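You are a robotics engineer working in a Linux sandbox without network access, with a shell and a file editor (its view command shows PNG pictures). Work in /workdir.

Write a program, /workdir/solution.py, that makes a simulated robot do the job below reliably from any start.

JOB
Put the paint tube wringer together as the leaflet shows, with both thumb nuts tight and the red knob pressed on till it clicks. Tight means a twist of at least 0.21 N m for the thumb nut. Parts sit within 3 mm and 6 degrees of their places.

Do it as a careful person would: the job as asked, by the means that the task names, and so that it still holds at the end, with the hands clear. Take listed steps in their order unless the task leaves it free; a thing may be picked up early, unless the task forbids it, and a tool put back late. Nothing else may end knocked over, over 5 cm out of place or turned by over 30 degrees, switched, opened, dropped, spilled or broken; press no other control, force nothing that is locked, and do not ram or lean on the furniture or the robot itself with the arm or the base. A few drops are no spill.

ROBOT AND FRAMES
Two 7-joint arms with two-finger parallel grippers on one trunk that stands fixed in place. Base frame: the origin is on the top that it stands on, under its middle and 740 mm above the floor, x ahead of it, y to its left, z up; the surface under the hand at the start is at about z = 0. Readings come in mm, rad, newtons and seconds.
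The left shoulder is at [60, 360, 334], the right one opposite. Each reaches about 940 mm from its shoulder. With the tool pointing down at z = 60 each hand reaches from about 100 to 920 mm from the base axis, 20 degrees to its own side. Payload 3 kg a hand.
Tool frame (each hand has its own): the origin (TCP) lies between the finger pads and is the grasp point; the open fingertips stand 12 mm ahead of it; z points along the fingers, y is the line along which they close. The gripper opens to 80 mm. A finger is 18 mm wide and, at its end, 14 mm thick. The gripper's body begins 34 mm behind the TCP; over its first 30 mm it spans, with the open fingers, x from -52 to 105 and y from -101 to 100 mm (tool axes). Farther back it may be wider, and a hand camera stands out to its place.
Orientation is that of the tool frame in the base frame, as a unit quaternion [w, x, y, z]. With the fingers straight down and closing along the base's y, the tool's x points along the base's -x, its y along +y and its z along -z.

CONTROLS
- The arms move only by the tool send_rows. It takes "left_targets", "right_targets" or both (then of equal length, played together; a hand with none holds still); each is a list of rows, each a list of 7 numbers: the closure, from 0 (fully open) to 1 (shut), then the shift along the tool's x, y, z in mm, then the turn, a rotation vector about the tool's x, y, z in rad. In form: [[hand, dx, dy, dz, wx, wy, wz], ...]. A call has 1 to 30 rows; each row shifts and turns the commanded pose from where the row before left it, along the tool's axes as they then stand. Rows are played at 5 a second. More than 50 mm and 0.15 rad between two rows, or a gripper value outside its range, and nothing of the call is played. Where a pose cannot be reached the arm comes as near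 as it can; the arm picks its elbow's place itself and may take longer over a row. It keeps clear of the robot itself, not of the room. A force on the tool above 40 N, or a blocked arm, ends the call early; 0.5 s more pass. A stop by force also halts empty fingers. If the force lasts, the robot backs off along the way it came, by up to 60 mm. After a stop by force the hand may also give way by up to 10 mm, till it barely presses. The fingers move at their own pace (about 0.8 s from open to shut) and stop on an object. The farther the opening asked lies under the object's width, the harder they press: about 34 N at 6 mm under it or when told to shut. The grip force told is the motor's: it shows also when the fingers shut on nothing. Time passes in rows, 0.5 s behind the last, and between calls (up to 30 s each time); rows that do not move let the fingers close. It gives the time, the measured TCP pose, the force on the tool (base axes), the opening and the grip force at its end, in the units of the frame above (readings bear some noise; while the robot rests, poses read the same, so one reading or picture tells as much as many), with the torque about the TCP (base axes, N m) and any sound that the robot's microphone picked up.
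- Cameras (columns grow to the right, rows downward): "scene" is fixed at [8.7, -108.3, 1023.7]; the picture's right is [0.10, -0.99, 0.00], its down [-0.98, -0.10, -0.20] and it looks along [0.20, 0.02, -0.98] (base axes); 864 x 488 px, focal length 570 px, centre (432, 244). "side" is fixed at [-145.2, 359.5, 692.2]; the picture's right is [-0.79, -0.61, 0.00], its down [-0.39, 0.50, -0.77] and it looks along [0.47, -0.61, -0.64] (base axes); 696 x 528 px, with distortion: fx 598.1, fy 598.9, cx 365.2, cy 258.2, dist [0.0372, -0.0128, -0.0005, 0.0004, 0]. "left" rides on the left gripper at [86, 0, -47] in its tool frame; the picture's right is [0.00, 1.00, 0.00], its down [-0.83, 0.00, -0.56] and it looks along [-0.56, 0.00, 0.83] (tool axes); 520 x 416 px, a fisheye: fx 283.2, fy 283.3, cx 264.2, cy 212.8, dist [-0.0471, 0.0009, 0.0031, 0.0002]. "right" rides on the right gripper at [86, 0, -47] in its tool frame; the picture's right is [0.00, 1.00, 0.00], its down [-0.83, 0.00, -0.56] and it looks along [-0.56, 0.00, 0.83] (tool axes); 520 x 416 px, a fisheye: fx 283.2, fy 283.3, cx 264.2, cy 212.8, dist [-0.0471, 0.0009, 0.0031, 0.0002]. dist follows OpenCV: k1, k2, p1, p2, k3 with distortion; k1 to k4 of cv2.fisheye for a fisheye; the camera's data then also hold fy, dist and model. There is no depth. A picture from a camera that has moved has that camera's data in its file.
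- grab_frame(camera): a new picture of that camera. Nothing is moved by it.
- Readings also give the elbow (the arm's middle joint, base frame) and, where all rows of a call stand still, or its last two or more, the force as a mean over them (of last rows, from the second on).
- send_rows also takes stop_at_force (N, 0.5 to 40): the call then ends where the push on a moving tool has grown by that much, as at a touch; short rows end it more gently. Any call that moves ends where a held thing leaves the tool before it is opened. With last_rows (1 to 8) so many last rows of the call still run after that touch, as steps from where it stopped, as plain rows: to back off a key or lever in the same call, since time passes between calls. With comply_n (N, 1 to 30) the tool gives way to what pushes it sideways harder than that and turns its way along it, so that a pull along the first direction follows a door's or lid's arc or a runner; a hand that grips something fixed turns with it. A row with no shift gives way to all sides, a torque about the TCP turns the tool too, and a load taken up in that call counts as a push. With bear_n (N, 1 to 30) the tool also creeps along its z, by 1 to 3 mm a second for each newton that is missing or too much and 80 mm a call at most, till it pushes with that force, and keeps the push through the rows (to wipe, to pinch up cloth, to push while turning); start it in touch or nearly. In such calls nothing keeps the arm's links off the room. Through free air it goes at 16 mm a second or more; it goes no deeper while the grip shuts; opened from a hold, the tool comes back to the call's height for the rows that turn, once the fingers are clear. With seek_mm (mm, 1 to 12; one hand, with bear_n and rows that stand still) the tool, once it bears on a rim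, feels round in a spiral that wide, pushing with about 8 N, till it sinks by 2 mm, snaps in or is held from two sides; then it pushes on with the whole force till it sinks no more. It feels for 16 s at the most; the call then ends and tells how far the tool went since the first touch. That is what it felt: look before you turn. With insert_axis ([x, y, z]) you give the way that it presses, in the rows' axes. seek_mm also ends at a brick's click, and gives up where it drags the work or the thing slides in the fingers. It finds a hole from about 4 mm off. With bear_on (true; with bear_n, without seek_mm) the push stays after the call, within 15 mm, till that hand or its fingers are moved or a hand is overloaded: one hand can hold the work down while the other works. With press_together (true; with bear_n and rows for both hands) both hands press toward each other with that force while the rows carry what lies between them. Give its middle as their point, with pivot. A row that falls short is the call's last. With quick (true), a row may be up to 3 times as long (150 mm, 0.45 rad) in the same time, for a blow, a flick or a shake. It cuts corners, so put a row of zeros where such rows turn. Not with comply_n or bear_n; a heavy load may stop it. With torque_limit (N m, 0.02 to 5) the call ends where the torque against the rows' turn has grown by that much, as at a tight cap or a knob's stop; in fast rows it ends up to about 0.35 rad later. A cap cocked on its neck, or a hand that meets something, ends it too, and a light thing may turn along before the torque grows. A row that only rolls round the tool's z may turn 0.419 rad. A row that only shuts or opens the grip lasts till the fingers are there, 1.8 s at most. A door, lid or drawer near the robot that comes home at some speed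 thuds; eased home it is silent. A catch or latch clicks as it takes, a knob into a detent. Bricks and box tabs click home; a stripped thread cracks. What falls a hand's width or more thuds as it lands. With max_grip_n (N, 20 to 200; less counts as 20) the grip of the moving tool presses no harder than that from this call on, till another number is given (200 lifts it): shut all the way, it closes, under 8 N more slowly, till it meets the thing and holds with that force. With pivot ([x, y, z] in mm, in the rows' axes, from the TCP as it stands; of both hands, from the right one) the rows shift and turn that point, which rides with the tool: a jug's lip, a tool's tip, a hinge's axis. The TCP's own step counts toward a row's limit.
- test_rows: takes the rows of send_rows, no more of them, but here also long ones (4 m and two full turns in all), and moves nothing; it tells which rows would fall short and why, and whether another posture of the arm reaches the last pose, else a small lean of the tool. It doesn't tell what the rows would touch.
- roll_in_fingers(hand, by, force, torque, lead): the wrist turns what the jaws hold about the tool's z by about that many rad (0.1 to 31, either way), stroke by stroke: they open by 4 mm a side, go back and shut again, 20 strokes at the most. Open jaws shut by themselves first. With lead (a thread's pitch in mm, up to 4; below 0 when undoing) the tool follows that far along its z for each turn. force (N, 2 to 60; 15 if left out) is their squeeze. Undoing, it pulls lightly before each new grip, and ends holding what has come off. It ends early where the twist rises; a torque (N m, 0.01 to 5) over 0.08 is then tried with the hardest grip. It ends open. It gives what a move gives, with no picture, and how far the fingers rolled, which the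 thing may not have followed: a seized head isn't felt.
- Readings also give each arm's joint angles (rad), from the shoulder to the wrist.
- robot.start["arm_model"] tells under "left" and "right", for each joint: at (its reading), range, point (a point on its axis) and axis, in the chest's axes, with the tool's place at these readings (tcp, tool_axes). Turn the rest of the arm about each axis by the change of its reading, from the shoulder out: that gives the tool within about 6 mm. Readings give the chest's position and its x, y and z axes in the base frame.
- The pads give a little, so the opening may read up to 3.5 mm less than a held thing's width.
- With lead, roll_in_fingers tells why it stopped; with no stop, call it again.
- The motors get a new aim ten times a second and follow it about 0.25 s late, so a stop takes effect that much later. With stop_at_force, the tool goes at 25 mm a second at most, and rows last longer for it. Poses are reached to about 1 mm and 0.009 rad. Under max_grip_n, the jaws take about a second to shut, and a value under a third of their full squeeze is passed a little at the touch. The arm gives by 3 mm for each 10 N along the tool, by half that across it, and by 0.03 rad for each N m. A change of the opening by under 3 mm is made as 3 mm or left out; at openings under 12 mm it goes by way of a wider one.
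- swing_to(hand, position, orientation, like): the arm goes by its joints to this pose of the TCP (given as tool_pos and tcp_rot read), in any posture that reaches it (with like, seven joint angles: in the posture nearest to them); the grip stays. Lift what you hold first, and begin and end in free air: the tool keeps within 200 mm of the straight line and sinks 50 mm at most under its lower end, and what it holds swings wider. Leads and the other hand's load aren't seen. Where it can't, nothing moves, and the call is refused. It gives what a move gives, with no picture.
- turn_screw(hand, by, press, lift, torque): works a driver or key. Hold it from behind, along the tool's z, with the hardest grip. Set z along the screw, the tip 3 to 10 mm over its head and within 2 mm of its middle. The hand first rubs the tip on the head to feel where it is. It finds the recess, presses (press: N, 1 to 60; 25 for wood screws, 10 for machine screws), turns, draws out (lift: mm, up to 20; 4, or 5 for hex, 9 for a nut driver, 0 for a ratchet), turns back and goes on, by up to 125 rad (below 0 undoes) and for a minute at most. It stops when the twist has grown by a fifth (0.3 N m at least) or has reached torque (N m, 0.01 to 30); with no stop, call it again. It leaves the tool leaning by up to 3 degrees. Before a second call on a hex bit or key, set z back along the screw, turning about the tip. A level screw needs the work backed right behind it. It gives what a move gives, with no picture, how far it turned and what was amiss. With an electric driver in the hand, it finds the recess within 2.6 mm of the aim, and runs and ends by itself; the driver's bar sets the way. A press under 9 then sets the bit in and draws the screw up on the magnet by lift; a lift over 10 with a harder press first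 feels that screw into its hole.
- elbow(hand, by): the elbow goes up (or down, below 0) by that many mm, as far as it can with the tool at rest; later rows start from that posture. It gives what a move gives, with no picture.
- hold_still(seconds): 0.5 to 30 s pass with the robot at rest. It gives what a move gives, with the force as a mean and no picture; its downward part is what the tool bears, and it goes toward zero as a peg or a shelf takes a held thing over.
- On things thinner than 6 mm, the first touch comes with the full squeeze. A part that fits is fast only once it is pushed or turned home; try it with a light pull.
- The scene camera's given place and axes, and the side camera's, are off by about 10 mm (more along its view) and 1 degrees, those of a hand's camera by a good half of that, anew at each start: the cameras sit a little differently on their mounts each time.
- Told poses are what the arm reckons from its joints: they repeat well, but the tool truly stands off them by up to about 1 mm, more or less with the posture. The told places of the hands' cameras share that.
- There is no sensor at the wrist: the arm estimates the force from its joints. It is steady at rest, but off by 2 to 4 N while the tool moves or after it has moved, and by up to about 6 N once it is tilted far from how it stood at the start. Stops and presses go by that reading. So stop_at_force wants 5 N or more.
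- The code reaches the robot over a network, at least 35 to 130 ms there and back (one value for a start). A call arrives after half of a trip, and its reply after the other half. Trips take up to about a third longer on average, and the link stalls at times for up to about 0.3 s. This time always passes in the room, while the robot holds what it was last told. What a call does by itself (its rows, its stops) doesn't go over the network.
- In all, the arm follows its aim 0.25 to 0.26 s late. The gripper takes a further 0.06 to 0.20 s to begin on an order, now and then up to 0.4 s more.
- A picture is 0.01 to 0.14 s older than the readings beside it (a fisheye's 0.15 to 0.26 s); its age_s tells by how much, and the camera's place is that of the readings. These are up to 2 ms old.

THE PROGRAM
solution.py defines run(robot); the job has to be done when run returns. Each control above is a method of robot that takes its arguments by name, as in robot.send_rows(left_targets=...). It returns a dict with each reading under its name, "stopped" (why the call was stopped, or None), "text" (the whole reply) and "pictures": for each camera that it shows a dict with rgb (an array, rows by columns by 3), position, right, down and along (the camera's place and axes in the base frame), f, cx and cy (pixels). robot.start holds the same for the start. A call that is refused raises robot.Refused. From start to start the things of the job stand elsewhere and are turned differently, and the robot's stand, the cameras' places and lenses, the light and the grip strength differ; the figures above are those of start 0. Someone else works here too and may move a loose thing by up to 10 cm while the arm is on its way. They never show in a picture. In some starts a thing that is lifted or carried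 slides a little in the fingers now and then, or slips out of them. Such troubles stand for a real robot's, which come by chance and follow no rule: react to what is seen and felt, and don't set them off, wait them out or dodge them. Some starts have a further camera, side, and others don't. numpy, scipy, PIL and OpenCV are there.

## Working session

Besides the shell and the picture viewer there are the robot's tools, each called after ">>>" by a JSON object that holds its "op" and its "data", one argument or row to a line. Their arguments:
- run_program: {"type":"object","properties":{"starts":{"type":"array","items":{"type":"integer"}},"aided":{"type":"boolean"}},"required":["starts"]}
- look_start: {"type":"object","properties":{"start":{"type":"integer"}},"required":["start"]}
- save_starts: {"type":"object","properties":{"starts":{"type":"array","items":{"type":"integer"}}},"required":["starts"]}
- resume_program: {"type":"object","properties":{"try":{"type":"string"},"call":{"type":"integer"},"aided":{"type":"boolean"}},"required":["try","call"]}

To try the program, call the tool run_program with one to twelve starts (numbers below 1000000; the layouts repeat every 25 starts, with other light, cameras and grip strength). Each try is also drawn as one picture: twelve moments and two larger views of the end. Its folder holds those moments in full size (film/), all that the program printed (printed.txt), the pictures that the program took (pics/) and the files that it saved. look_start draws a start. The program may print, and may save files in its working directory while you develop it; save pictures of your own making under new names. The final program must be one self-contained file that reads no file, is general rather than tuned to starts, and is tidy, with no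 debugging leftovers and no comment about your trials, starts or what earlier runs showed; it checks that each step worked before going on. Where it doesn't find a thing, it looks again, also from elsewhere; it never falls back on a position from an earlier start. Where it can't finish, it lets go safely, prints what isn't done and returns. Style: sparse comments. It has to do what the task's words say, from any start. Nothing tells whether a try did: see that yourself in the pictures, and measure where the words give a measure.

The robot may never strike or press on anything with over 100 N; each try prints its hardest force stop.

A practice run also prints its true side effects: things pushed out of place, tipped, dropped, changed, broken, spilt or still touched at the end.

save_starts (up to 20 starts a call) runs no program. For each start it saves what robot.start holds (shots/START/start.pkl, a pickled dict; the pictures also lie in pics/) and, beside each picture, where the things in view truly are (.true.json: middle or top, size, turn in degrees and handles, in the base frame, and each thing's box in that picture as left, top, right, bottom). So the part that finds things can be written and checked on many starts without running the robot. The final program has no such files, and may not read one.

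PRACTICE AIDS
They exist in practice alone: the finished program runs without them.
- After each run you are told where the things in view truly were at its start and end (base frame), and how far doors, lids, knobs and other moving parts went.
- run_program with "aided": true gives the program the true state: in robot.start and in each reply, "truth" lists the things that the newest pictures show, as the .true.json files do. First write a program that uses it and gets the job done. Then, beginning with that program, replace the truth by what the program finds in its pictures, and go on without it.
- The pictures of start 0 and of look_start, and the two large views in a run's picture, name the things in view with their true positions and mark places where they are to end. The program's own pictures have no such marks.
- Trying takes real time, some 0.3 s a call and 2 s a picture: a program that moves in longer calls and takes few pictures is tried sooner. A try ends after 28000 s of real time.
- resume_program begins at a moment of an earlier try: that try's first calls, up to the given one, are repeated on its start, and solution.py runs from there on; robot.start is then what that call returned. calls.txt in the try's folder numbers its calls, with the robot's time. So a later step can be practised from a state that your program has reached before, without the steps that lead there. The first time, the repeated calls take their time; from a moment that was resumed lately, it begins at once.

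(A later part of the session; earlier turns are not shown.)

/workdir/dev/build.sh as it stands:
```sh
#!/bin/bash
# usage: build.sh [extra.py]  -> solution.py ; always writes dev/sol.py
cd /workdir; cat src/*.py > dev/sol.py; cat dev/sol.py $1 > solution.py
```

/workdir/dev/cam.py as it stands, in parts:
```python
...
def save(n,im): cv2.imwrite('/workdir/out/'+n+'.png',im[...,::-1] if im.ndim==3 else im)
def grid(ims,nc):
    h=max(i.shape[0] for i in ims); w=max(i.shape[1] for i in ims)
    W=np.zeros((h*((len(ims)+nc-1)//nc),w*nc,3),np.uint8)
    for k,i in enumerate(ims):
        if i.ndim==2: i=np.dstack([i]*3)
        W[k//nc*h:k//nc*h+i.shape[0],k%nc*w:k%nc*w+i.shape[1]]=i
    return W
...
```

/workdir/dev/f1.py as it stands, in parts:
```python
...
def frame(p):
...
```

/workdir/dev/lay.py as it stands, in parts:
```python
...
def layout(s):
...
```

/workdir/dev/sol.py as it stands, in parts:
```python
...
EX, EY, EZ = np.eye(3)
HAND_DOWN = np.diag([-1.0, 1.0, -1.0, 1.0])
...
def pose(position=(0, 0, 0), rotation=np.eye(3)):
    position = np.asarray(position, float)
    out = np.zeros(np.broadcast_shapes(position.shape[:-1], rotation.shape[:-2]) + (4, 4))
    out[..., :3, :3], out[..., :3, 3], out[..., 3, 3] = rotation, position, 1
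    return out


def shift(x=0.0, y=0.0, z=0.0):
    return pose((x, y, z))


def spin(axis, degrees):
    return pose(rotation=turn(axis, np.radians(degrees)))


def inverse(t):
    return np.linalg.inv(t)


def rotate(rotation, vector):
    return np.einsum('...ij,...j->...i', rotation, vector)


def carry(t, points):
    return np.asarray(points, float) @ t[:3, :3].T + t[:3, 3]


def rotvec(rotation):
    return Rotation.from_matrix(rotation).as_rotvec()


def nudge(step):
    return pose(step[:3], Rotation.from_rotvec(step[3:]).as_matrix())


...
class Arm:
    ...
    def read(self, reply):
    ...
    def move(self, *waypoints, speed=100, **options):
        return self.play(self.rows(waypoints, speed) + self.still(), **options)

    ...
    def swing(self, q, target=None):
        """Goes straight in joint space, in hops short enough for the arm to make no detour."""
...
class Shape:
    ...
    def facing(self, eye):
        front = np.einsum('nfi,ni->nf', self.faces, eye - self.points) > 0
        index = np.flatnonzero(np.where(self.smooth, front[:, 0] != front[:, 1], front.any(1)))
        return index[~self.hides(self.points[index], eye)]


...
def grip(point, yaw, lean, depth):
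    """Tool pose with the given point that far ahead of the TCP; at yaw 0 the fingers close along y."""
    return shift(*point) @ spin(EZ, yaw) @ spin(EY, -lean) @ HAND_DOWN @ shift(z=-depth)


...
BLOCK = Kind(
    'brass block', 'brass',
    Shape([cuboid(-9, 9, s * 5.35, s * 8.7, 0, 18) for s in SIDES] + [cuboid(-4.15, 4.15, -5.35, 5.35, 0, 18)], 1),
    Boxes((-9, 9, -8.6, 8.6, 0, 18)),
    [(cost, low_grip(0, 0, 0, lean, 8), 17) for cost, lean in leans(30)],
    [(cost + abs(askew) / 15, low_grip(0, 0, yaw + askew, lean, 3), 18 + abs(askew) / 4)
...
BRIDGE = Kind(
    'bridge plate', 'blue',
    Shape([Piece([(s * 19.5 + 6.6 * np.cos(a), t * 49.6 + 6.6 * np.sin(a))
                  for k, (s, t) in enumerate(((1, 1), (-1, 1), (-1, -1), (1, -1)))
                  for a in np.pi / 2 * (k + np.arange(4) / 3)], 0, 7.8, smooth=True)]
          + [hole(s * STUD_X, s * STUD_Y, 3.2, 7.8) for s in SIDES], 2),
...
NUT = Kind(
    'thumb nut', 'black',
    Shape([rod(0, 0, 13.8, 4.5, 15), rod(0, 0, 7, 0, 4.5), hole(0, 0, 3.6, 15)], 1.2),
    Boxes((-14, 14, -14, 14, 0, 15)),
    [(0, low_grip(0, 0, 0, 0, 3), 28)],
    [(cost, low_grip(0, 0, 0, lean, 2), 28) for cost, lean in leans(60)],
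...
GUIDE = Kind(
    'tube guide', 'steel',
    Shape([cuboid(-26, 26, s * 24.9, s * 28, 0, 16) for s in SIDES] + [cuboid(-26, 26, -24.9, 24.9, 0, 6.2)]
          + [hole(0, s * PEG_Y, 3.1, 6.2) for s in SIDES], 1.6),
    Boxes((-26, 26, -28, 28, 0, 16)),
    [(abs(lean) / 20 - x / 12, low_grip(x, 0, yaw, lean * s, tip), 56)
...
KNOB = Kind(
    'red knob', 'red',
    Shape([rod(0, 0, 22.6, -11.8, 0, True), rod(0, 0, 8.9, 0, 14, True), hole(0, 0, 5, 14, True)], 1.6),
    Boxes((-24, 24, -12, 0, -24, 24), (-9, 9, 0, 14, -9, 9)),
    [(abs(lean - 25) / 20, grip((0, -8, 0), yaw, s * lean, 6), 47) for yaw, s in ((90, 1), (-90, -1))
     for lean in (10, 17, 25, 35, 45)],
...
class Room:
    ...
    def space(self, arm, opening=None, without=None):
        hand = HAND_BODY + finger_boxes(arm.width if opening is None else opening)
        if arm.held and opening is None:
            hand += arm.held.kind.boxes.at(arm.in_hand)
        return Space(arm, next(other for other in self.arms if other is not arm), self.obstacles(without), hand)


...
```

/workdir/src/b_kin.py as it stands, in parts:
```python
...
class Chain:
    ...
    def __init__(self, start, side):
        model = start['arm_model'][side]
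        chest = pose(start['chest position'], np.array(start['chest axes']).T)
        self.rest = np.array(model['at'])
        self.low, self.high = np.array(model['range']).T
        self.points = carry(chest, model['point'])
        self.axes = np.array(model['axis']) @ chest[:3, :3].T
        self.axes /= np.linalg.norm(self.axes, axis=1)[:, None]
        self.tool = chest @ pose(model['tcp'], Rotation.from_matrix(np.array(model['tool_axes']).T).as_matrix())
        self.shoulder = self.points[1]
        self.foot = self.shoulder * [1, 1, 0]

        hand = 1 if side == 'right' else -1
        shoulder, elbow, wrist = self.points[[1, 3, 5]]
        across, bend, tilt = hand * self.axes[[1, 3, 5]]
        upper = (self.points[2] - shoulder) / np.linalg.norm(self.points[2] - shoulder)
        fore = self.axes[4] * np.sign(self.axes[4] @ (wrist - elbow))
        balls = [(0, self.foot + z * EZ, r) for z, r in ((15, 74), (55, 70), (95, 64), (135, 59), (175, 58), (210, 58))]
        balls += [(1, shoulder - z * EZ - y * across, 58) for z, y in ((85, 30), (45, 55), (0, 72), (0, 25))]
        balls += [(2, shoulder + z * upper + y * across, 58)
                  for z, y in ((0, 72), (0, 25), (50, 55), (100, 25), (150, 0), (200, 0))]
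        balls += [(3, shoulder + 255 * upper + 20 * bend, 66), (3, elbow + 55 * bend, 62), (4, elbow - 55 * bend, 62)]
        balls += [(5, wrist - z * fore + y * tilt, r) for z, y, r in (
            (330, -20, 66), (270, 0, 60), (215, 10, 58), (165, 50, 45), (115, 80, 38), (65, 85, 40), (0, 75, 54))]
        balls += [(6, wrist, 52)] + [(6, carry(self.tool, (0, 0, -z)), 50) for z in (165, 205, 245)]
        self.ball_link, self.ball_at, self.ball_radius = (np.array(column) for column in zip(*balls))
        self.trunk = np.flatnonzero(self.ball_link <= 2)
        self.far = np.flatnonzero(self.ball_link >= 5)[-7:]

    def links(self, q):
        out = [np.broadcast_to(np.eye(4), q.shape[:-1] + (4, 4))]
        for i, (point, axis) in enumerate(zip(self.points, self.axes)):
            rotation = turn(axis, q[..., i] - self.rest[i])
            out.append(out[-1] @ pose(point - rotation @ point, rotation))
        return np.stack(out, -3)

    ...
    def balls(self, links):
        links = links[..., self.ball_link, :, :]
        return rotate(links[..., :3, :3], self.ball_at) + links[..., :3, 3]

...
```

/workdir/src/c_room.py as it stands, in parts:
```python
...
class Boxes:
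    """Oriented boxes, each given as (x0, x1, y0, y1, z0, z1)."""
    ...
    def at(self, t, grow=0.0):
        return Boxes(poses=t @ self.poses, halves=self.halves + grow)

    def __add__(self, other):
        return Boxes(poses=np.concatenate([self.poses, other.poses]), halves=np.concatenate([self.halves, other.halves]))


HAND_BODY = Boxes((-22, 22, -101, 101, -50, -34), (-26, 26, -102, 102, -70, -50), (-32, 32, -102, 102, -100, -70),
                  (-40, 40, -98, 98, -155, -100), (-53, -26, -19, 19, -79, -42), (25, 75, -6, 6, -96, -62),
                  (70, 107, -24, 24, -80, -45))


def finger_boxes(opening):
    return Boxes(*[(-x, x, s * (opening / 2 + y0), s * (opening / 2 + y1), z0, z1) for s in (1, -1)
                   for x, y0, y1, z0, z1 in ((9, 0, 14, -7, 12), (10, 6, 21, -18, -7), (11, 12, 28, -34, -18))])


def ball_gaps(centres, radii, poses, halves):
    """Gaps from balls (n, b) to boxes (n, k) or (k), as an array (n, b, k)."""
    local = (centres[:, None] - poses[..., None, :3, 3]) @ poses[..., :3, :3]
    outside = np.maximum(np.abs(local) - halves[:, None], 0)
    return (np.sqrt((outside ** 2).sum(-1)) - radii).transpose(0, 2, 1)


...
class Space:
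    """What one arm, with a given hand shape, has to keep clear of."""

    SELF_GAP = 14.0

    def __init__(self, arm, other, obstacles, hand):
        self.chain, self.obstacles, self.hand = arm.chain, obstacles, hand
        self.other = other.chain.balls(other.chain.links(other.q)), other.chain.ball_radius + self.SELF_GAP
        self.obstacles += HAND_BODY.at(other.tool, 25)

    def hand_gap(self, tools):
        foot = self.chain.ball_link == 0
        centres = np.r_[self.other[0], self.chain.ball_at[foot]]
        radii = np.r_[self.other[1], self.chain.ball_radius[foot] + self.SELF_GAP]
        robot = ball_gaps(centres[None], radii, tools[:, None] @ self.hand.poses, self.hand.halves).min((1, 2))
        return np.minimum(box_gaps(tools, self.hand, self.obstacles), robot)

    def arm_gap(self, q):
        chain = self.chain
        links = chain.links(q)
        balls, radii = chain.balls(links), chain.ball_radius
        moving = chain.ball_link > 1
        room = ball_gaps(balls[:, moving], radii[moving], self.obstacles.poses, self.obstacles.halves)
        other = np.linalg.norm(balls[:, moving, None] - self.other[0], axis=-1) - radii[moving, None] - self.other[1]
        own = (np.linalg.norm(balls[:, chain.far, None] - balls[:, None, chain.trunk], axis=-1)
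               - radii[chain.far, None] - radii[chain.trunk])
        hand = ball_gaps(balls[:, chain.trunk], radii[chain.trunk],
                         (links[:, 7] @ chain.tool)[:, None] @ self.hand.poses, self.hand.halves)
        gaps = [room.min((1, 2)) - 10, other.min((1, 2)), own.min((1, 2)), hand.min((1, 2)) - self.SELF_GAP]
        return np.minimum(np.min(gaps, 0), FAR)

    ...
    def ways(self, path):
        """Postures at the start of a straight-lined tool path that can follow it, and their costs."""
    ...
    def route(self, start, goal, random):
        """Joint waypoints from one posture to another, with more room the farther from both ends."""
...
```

View /workdir/out/a.png

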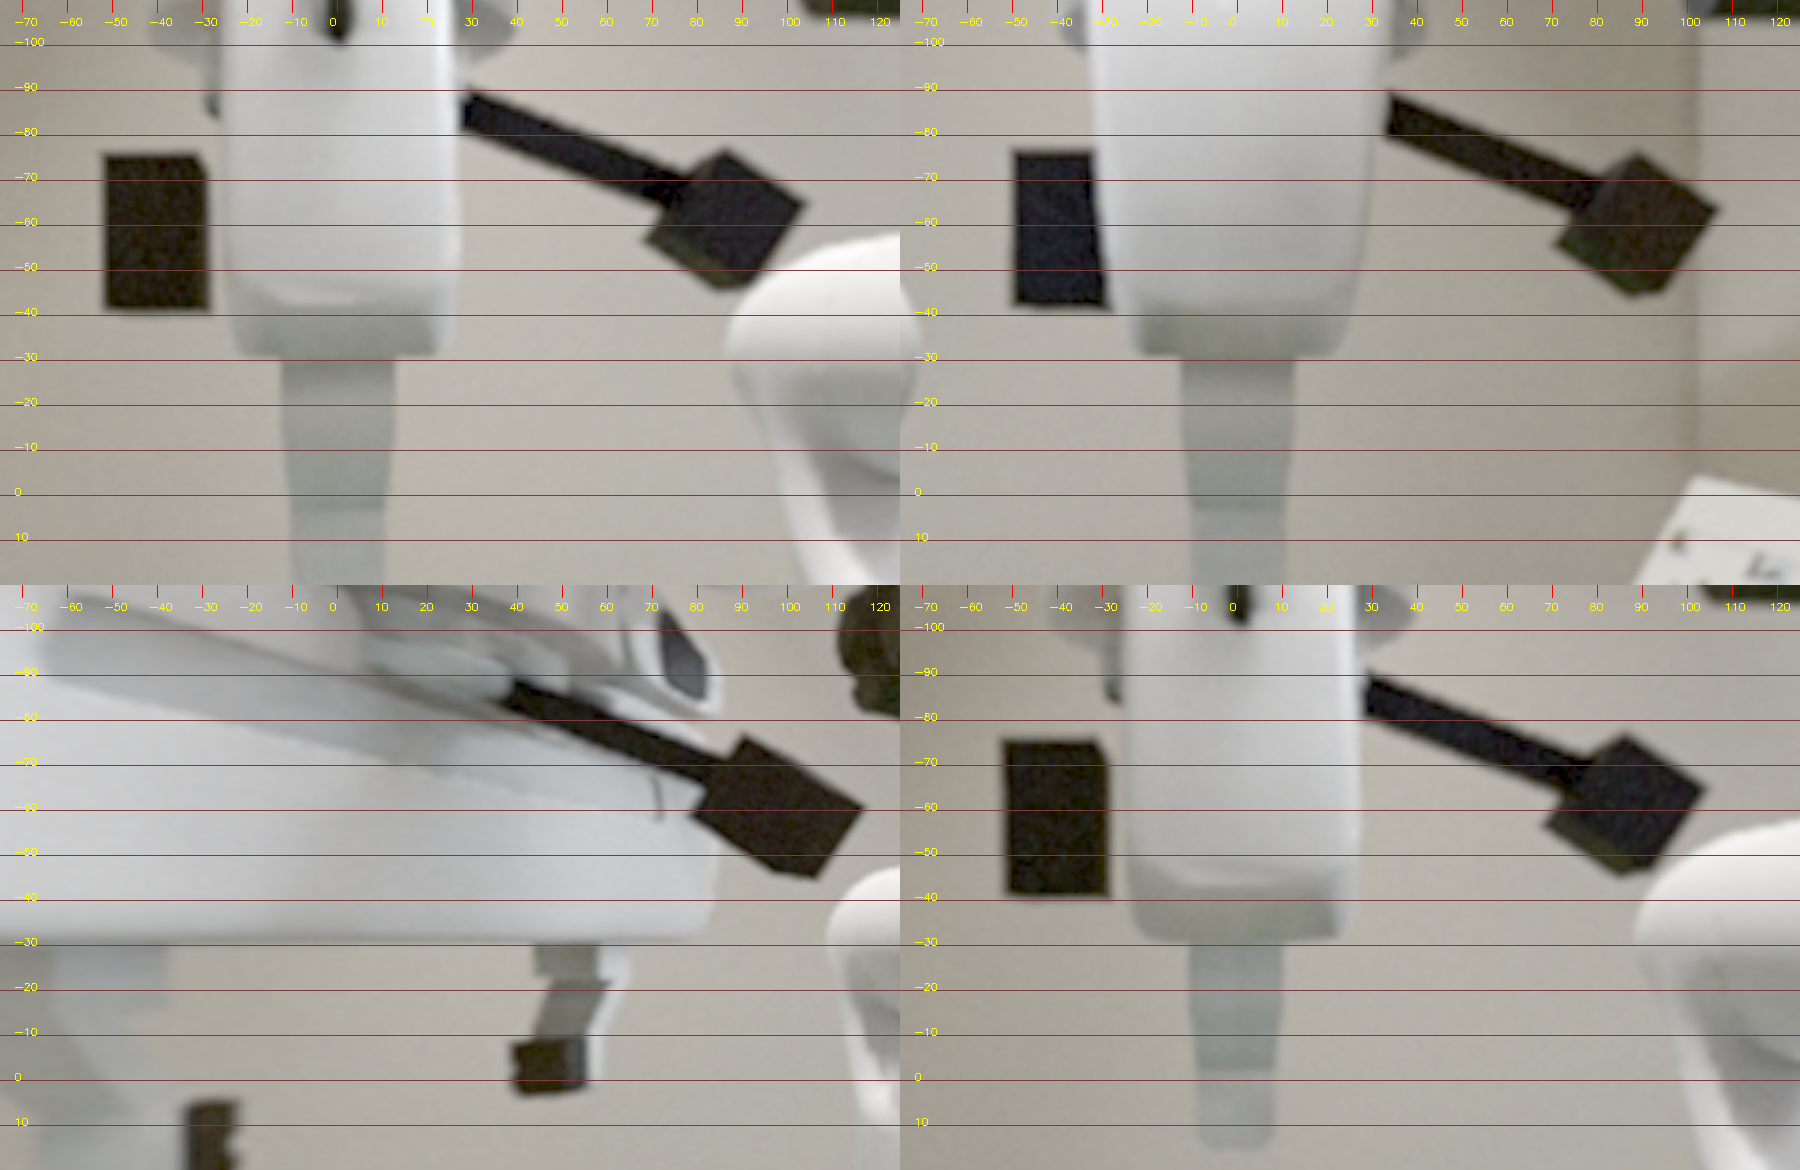

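```bash
cd /workdir; python3 - <<'EOF'
s=open('src/c_room.py').read()
a=s.index("HAND_BODY = "); b=s.index("def finger_boxes")
s=s[:a]+'''HAND_BODY = (Boxes((-20, 20, -100, 100, -46, -34), (-24, 24, -102, 102, -70, -46), (-31, 31, -102, 102, -100, -70),
                   (-40, 40, -80, 80, -155, -100), (-52, -24, -19, 19, -79, -43))
             + Boxes((-13, 13, -22, 22, -15, 15)).at(shift(87, 0, -62) @ spin(EY, -34))
             + Boxes((-28, 28, -6, 6, -5, 5)).at(shift(52, 0, -79) @ spin(EY, -22)))


'''+s[b:]
s=s.replace('''    SELF_GAP = 14.0

''','')
s=s.replace('''        self.other = other.chain.balls(other.chain.links(other.q)), other.chain.ball_radius + self.SELF_GAP
''','''        self.other = (other.chain.balls(other.chain.links(other.q)),
                      other.chain.ball_radius + np.where(other.chain.ball_link > 0, 18, 0))
''')
s=s.replace("self.chain.ball_radius[foot] + self.SELF_GAP]","self.chain.ball_radius[foot]]")
s=s.replace('''        hand = ball_gaps(balls[:, chain.trunk], radii[chain.trunk],''','''        hand = ball_gaps(balls[:, chain.upper], radii[chain.upper],''')
s=s.replace("hand.min((1, 2)) - self.SELF_GAP]","hand.min((1, 2)) - 8]")
open('src/c_room.py','w').write(s)
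s=open('src/b_kin.py').read()
s=s.replace('''        balls = [(0, self.foot + z * EZ, r) for z, r in ((15, 74), (55, 70), (95, 64), (135, 59), (175, 58), (210, 58))]
        balls += [(1, shoulder - z * EZ - y * across, 58) for z, y in ((85, 30), (45, 55), (0, 72), (0, 25))]''','''        balls = [(0, self.foot + (2.5, 6.5 * hand, z), 95) for z in (50, 72, 95, 118)]
        balls += [(1, shoulder - z * EZ - y * across, 58) for z, y in ((130, 0), (85, 30), (45, 55), (0, 72), (0, 25))]''')
s=s.replace("        self.trunk = np.flatnonzero(self.ball_link <= 2)\n","        self.trunk = np.flatnonzero(self.ball_link <= 2)\n        self.upper = self.trunk[self.ball_link[self.trunk] > 0]\n")
s=s.replace("(6, wrist, 52)] + [(6, carry(self.tool, (0, 0, -z)), 50)","(6, wrist, 56)] + [(6, carry(self.tool, (0, 0, -z)), 56)")
open('src/b_kin.py','w').write(s)
EOF
cat > src/g_view.py <<'EOF'
# ---------------------------------------------------------------- pictures

class View:
    """A picture from a hand camera, with the pose that the arm had."""

    def __init__(self, picture, arm):
        self.arm, self.tool, self.opening = arm, arm.tool, arm.width
        axes = np.array([picture[key] for key in ('right', 'down', 'along')]).T
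        self.told = pose(picture['position'], Rotation.from_matrix(axes).as_matrix())
        self.focal = np.array([picture['f'], picture['fy']])
        self.centre = np.array([picture['cx'], picture['cy']])
        self.distortion = np.r_[picture['dist'][::-1], 1]
        self.rgb = picture['rgb']
        self.tones = cv2.GaussianBlur(16 * np.sqrt(self.rgb.astype(np.float32) + 6), (0, 0), 0.6)
        self.hand = (HAND_BODY + finger_boxes(arm.width)).at(arm.tool).without_near(self.told[:3, 3], 25)

    @property
    def camera(self):
        return self.told @ self.arm.lens

    def pixels(self, local):
        radius = np.maximum(np.hypot(local[..., 0], local[..., 1]), 1e-9)
        angle = np.arctan2(radius, local[..., 2])
        scale = np.minimum(angle, 1.5) * np.polyval(self.distortion, np.minimum(angle, 1.5) ** 2) / radius
        return local[..., :2] * scale[..., None] * self.focal + self.centre

    def project(self, points):
        return self.pixels(carry(inverse(self.camera), points))

    def inside(self, pixels, border=4):
        return ((pixels > border) & (pixels < np.array(self.rgb.shape[1::-1]) - 1 - border)).all(-1)

    def sample(self, image, pixels):
        pixels = pixels.astype(np.float32)
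        return cv2.remap(image, pixels[..., 0], pixels[..., 1], cv2.INTER_LINEAR, borderMode=cv2.BORDER_REPLICATE)

    def find_edges(self, pixels, normals, reach):
        """Offset along each normal to the most likely edge, and that edge's strength."""
        steps = np.arange(-reach - 1, reach + 1.01, 0.5)
        lines = pixels[:, None] + normals[:, None] * steps[:, None]
        sideways = (normals[:, ::-1] * [1, -1])[:, None]
        profile = sum(self.sample(self.tones, lines + k * sideways) for k in (-1.3, 0, 1.3)) / 3
        slope = np.linalg.norm(profile[:, 2:] - profile[:, :-2], axis=2)
        before, here, after, steps = slope[:, :-2], slope[:, 1:-1], slope[:, 2:], steps[2:-2]
        peak = (here >= after) & (here > before)
        k = np.argmax(peak * np.minimum(here, 20) * np.exp(-0.5 * (steps / (0.6 * reach)) ** 2), 1)
        a, b, c, found = (array[np.arange(len(k)), k] for array in (before, here, after, peak))
        return steps[k] + 0.5 * np.clip(0.5 * (a - c) / np.minimum(a - 2 * b + c, -1e-6), -1, 1), b * found

    def match(self, shape, place, blockers, reach):
        """For the shape's visible edge points: how they move with the shape and the lens, offsets, weights."""
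        camera = self.camera
        local = inverse(camera) @ place
        index = shape.facing(inverse(local)[:3, 3])
        index = index[self.inside(self.pixels(carry(local, shape.points[index])))]
        index = index[~(self.hand + blockers).hide(carry(place, shape.points[index]), camera[:3, 3])]
        if not len(index):
            return np.zeros((0, 12)), np.zeros(0), np.zeros(0)
        points = carry(local, shape.points[index])
        pixels = self.pixels(points)
        slopes = np.stack([self.pixels(points + 0.05 * axis) - pixels for axis in np.eye(3)], -1) / 0.05
        along = rotate(slopes, shape.tangents[index] @ local[:3, :3].T)
        normals = along[:, ::-1] * [1, -1] / np.maximum(np.linalg.norm(along, axis=1), 1e-9)[:, None]
        offsets, strength = self.find_edges(pixels, normals, reach)
        push = np.einsum('ni,nij->nj', normals, slopes)
        own = push @ local[:3, :3]
        jacobian = np.c_[own, np.cross(shape.points[index], own), -push, -np.cross(points, push)]
        return jacobian, offsets, np.clip((strength - 2) / 6, 0, 1)


def twist(t):
    return np.r_[t[:3, 3], rotvec(t[:3, :3])]


def fit(shape, place, views, spread, blockers=Boxes(), reach=8, held=False, lens_spread=None):
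    """Fits a shape's edges to the pictures, from a guess whose spread is given in mm and degrees along the
    shape's axes. A held shape's place is in the tool's frame. With lens_spread the camera's mount is fitted too.
    Returns the place and the share of its edge points that lie on an edge."""
    arm, guess = views[0].arm, place
    free = 12 if lens_spread else 6
    stiffness = 1 / (np.r_[spread, lens_spread or []] * np.tile([1, 1, 1] + [np.pi / 180] * 3, 2)[:free]) ** 2
    for reach in [r for r in (20, 14, 10, 8, 6, 4, 4, 3, 3) if r <= reach] + [2, 2, 1.5]:
        matches = [view.match(shape, view.tool @ place if held else place, blockers, reach) for view in views]
        jacobian, offsets, strength = (np.concatenate(column) for column in zip(*matches))
        if len(offsets) < 8:
            return guess, 0.0
        trust = np.concatenate([np.full(len(m[1]), min(1, 60 / max(len(m[1]), 1))) for m in matches]) / 0.4 ** 2
        jacobian, drift = jacobian[:, :free], np.r_[twist(inverse(guess) @ place), twist(arm.lens)][:free]
        step = np.zeros(free)
        for _ in range(6):
            misfit = offsets - jacobian @ step
            weight = trust * strength / (1 + (misfit / max(0.4, reach / 5)) ** 2)
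            step = np.linalg.solve((jacobian.T * weight) @ jacobian + np.diag(stiffness),
                                   jacobian.T @ (weight * offsets) - stiffness * drift)
        place = place @ nudge(step[:6])
        if lens_spread:
            arm.lens = arm.lens @ nudge(step[6:])
    return place, float(np.mean(strength * (np.abs(misfit) < 0.8)))


EOF
python3 - <<'EOF'
s=open('/workdir/src/c_room.py').read()
s=s.replace('''halves=np.concatenate([self.halves, other.halves]))
''','''halves=np.concatenate([self.halves, other.halves]))

    def without_near(self, point, distance):
        keep = ball_gaps(point[None, None], 0, self.poses, self.halves)[0, 0] > distance
        return Boxes(poses=self.poses[keep], halves=self.halves[keep])

    def hide(self, points, eye):
        """Which points have a box between them and the eye."""
        rotations = self.poses[:, :3, :3]
        start = (eye - self.poses[:, None, :3, 3]) @ rotations
        with np.errstate(all='ignore'):
            a, b = ((side * self.halves[:, None] - start) / ((points - eye) @ rotations) for side in (1, -1))
        return (np.minimum(a, b).max(2, initial=0) < np.maximum(a, b).min(2, initial=0.995)).any(0)
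''')
open('/workdir/src/c_room.py','w').write(s)
EOF
cat > dev/r_survey.py <<'EOF'

import sys, pickle
def goto(room,arm,T,rnd):
    sp=room.space(arm); q,c=sp.ways([T,shift(z=-2)@T])
    if not len(q) or sp.hand_gap(T[None])[0]<1: print('no way'); return False
    c=c+0.8*np.linalg.norm(q-arm.q,axis=1)
    for k in np.argsort(c)[:3]:
        way=sp.route(arm.q,q[k],rnd)
        if way is None: print('no route'); continue
        for w in way: arm.swing(w)
        return True
def run(robot):
    R,L=Arm(robot,'right'),Arm(robot,'left'); room=Room([R,L]); rnd=np.random.default_rng(1); out=[]
    L.move(shift(z=70)@L.tool, shift(400,250,400)@HAND_DOWN,speed=200)
    for az,r,z,yaw,lean in ((-55,300,300,0,0),(-45,300,300,90,12),(5,300,310,-90,12),(5,300,310,90,12),(55,300,300,-90,12),(55,330,300,0,0)):
        T=shift(60,-360)@spin(EZ,az)@grip((r,0,z),yaw,-lean,0)
        if goto(room,R,T,rnd):
            R.read(robot.hold_still(seconds=0.5)); o=robot.grab_frame(camera='right')
            out.append((o['pictures']['right'],{k:v for k,v in R.reply.items() if k!='pictures'},o.get('truth')))
    pickle.dump(out,open('views.pkl','wb')); print(len(out))
EOF
dev/build.sh dev/r_survey.py
```

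```text
(no output)
```

>>> {"op": "run_program", "data": {
  "starts": [7,21],
  "aided": true
}}

```text
start 7: the program ran to its end; ended at 30 s after 19 calls; force stops 0; side effects: none; picture: runs/008_start7/film.png
truly, at the start (base frame, mm): long axle roller middle [180.0, 63.0, 24.0], turned 29.0 degrees; short axle roller middle [127.0, 44.0, 24.0], turned 29.0 degrees; brass pressure block middle [354.0, -60.0, 9.0], turned 73.0 degrees; brass pressure block middle [221.0, -207.0, 9.0], turned 10.0 degrees; bridge plate middle [342.0, -291.0, 4.0], turned -105.0 degrees; tube guide middle [215.0, -265.0, 8.0], turned 9.0 degrees; thumb nut middle [42.0, -243.0, 8.0], turned -106.0 degrees; thumb nut middle [291.0, -545.0, 8.0], turned -30.0 degrees; red hand knob middle [281.0, -29.0, 29.0], turned 99.0 degrees; wringer leaflet middle [541.0, -69.0, 133.0], turned -98.0 degrees; wheel chock middle [279.0, -17.0, 12.0], turned -81.0 degrees
truly, at the end (base frame, mm): long axle roller middle [180.0, 63.0, 24.0], turned 29.0 degrees; short axle roller middle [127.0, 44.0, 24.0], turned 29.0 degrees; brass pressure block middle [354.0, -60.0, 9.0], turned 73.0 degrees; brass pressure block middle [221.0, -207.0, 9.0], turned 10.0 degrees; bridge plate middle [342.0, -291.0, 4.0], turned -105.0 degrees; tube guide middle [215.0, -265.0, 8.0], turned 9.0 degrees; thumb nut middle [42.0, -243.0, 8.0], turned -106.0 degrees; thumb nut middle [291.0, -545.0, 8.0], turned -30.0 degrees; red hand knob middle [281.0, -29.0, 29.0], turned 99.0 degrees; wheel chock middle [279.0, -17.0, 12.0], turned -81.0 degrees; roller cradle middle [152.0, 58.0, 14.0], turned -61.0 degrees; wringer leaflet middle [541.0, -69.0, 133.0], turned -98.0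 degrees
6

start 21: the program ran to its end; ended at 29 s after 19 calls; force stops 0; side effects: none; picture: runs/008_start21/film.png
truly, at the start (base frame, mm): long axle roller middle [213.0, -277.0, 24.0], turned -21.0 degrees; short axle roller middle [164.0, -248.0, 24.0], turned -21.0 degrees; brass pressure block middle [141.0, -155.0, 9.0], turned 84.0 degrees; brass pressure block middle [355.0, -338.0, 9.0], turned 43.0 degrees; bridge plate middle [241.0, -649.0, 4.0], turned -110.0 degrees; tube guide middle [341.0, -578.0, 8.0], turned 168.0 degrees; thumb nut middle [39.0, -603.0, 8.0], turned 166.0 degrees; thumb nut middle [331.0, -384.0, 8.0], turned -4.0 degrees; red hand knob middle [306.0, -228.0, 29.0], turned 86.0 degrees; wringer leaflet middle [495.0, -486.0, 133.0], turned -89.0 degrees; wheel chock middle [307.0, -215.0, 12.0], turned -94.0 degrees
truly, at the end (base frame, mm): long axle roller middle [213.0, -277.0, 24.0], turned -21.0 degrees; short axle roller middle [164.0, -248.0, 24.0], turned -21.0 degrees; brass pressure block middle [141.0, -155.0, 9.0], turned 84.0 degrees; brass pressure block middle [355.0, -338.0, 9.0], turned 43.0 degrees; bridge plate middle [241.0, -649.0, 4.0], turned -110.0 degrees; tube guide middle [341.0, -578.0, 8.0], turned 168.0 degrees; thumb nut middle [39.0, -603.0, 8.0], turned 166.0 degrees; thumb nut middle [331.0, -384.0, 8.0], turned -4.0 degrees; red hand knob middle [306.0, -228.0, 29.0], turned 86.0 degrees; wheel chock middle [307.0, -215.0, 12.0], turned -94.0 degrees; roller cradle middle [190.0, -258.0, 14.0], turned -111.0 degrees; pressure plate middle [349.0, 305.0, 5.0], turned -92.0 degrees; pink mold half middle [256.0, 358.0, 13.0], turned -87.0 degrees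; wooden wedge middle [205.0, 234.0, 8.0], turned -94.0 degrees; wooden wedge middle [205.0, 278.0, 8.0], turned -87.0 degrees
6
```

```bash
cd /workdir/dev; cat > v0.py <<'EOF'
import pickle,cam,sys,numpy as np
ims=[]
for d in sys.argv[1:]:
    ims+=[v[0]['rgb'] for v in pickle.load(open(f'/workdir/runs/{d}/views.pkl','rb'))]
cam.save('a',cam.grid(ims,3))
EOF
python3 v0.py 008_start7 008_start21
```

```text
(no output)
```

View /workdir/out/a.png

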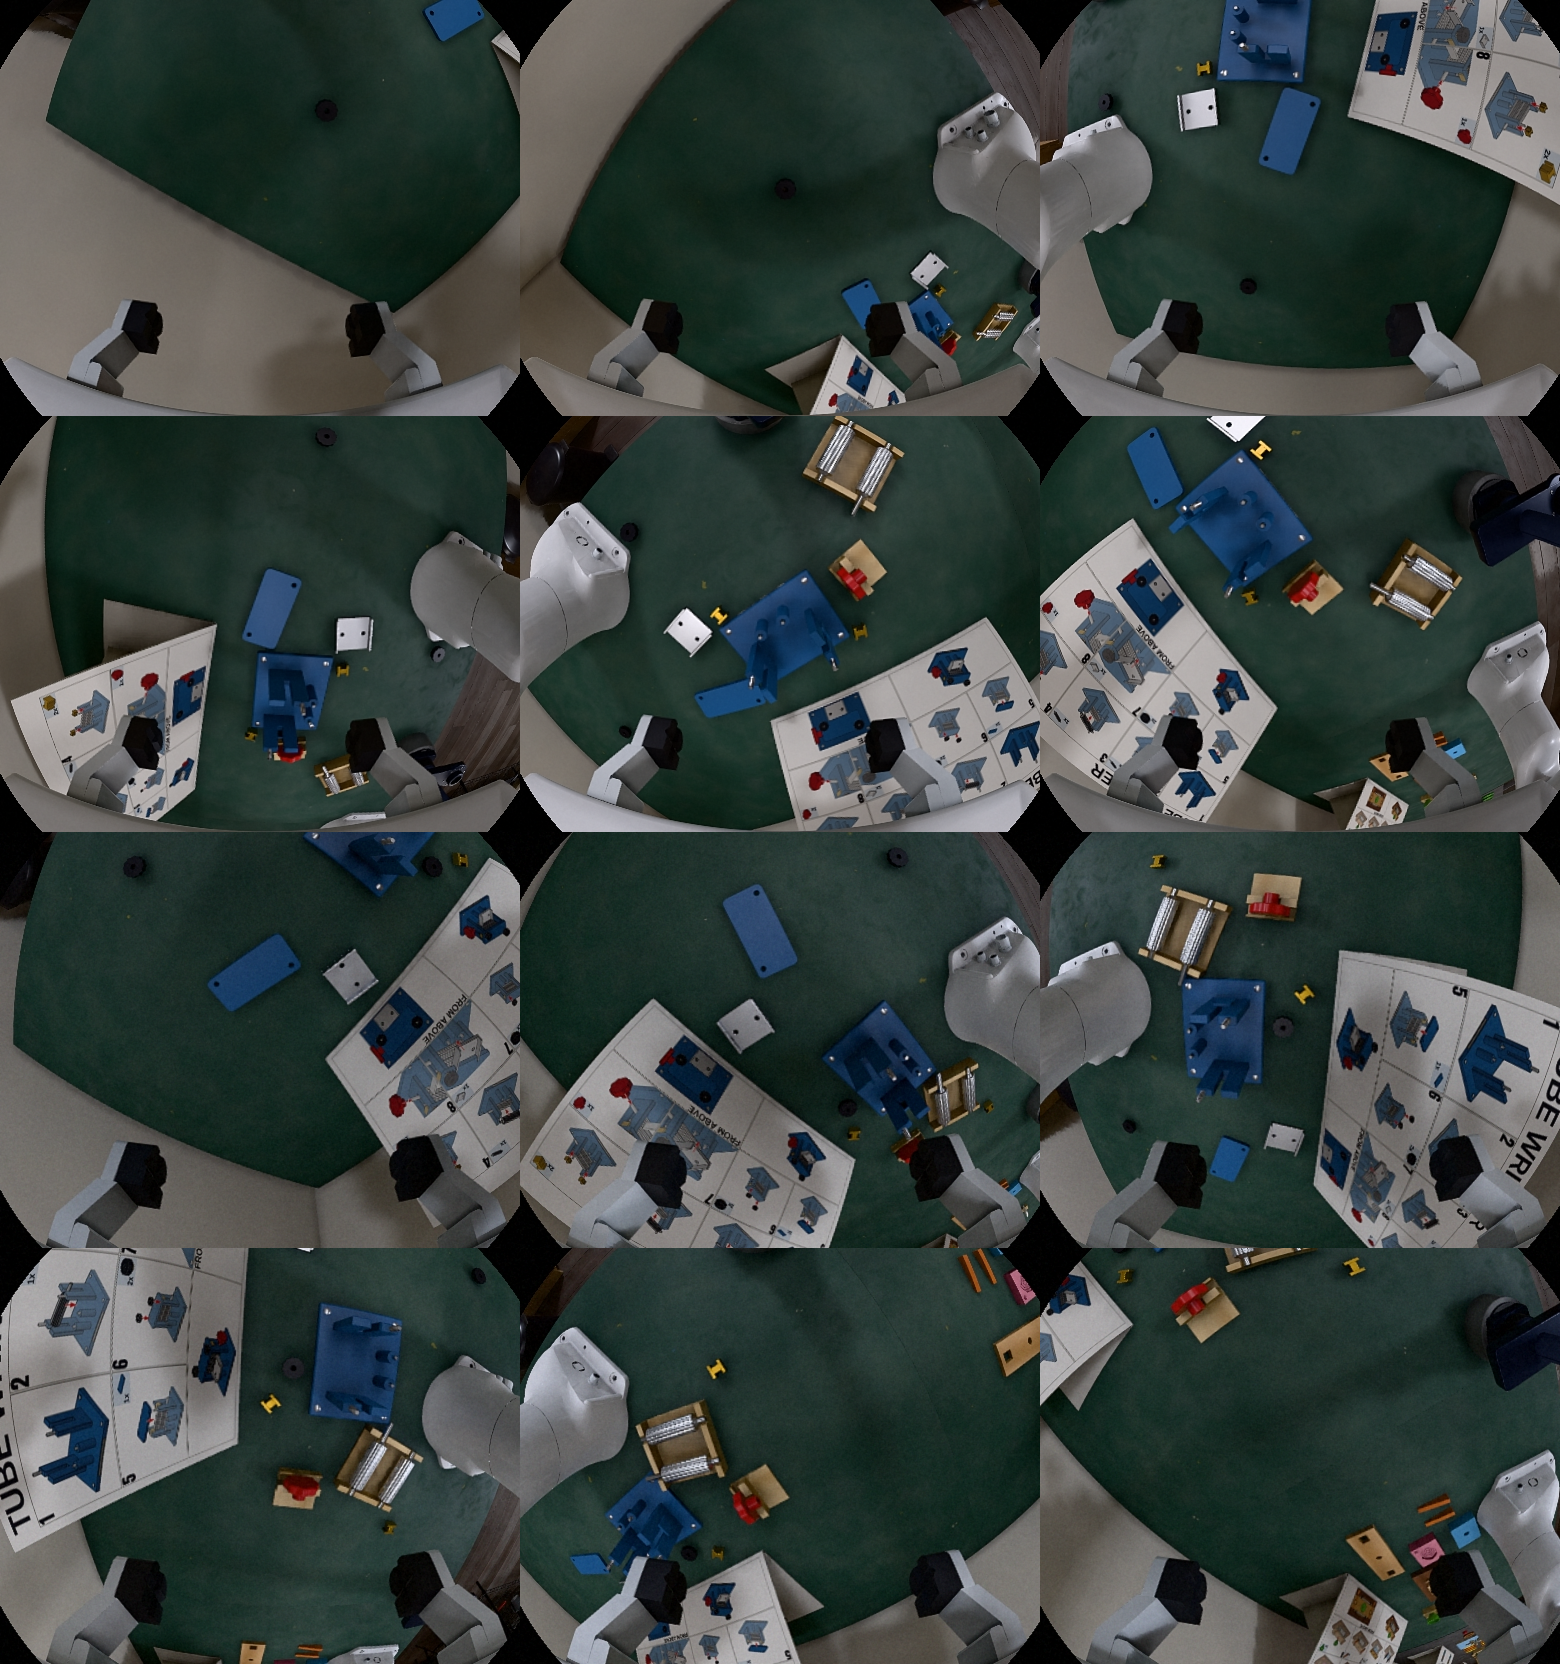

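```bash
cd /workdir/dev; cat > vv.py <<'EOF'
from lay import *
import cam
def load(d,s=None):
    s=int(d.split('start')[1])%25; room=layout(s); out=[]
    for item in pickle.load(open(f'/workdir/runs/{d}/views.pkl','rb')):
        pic,r=item[:2]; A=room.arms[0]; A.read(r); out.append(View(pic,A))
    return room,out
EOF
cat > v1.py <<'EOF'
from vv import *
ims=[]
for d in ('008_start7','008_start21'):
    room,views=load(d)
    for v in views[1:5]:
        rgb=cv2.GaussianBlur(v.rgb.astype(np.float32),(0,0),0.8)+3
        l=np.log(rgb); a=l[...,1]-l[...,0]; b=l[...,1]-l[...,2]
        ims+=[np.clip(128+a*100,0,255).astype(np.uint8),np.clip(128+b*100,0,255).astype(np.uint8)]
        g=(a>.3)&(b>0); print('table',np.median(rgb[g],0),np.percentile(a[g],[5,50,95]),np.percentile(b[g],[5,50,95]))
        if v is views[2] or v is views[3]:
          for p in room.parts:
            P=carry(p.place,[{BLOCK:(0,0,18),NUT:(8,0,15),GUIDE:(10,0,6),BRIDGE:(0,0,8),KNOB:(0,-6,23)}.get(p.kind,(0,0,11))]); uv=v.project(P)[0]
            if v.inside(uv) and uv[1]<295: i,j=int(uv[1]),int(uv[0]); print('  ',p.kind.name[:12],rgb[i,j].round(),'%.2f %.2f'%(a[i,j],b[i,j]),end=';')
          print()
cam.save('a',cam.grid([ims[i] for i in (2,3,4,5,10,11)],2))
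EOF
python3 v1.py
```

```text
table [26.91 45.13 36.79] [0.34 0.52 0.89] [0.1  0.2  0.36]
table [26.59 46.03 38.06] [0.34 0.54 0.89] [0.09 0.2  0.36]
   brass block [49. 59. 51.] 0.19 0.15;   bridge plate [ 41.  75. 117.] 0.60 -0.44;   tube guide [205. 203. 212.] -0.01 -0.05;   thumb nut [40. 54. 52.] 0.30 0.02;   thumb nut [13. 11. 14.] -0.20 -0.23;
table [30.21 47.64 40.52] [0.33 0.46 0.91] [0.09 0.16 0.36]
   brass block [89. 80. 33.] -0.10 0.88;   bridge plate [ 56.  86. 126.] 0.42 -0.38;   tube guide [185. 184. 195.] -0.00 -0.05;   thumb nut [47. 60. 59.] 0.26 0.02;   thumb nut [29. 48. 41.] 0.48 0.14;
table [35.48 55.29 47.65] [0.32 0.43 0.77] [0.08 0.14 0.3 ]
table [29.96 48.32 42.37] [0.32 0.47 0.86] [0.05 0.13 0.26]
table [29.83 48.55 42.56] [0.33 0.49 0.75] [0.05 0.13 0.23]
   long roller [140. 143. 149.] 0.02 -0.04;   short roller [136. 139. 147.] 0.02 -0.05;   brass block [123. 100.  29.] -0.21 1.25;   brass block [187. 148.  35.] -0.24 1.45;   thumb nut [5. 9. 8.] 0.54 0.12;   thumb nut [41. 43. 47.] 0.04 -0.11;   red knob [108.  31.  22.] -1.24 0.34;
table [33.64 52.18 46.85] [0.32 0.43 0.7 ] [0.05 0.11 0.22]
   long roller [101. 101. 105.] 0.01 -0.03;   short roller [150. 150. 153.] -0.00 -0.02;   brass block [10. 12.  5.] 0.20 0.93;   brass block [210. 168.  57.] -0.22 1.07;   thumb nut [ 5. 10. 10.] 0.65 0.05;   thumb nut [33. 34. 38.] 0.02 -0.11;   red knob [117.  10.   4.] -2.41 0.90;
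table [31.66 50.5  44.44] [0.33 0.47 0.81] [0.06 0.13 0.24]
```

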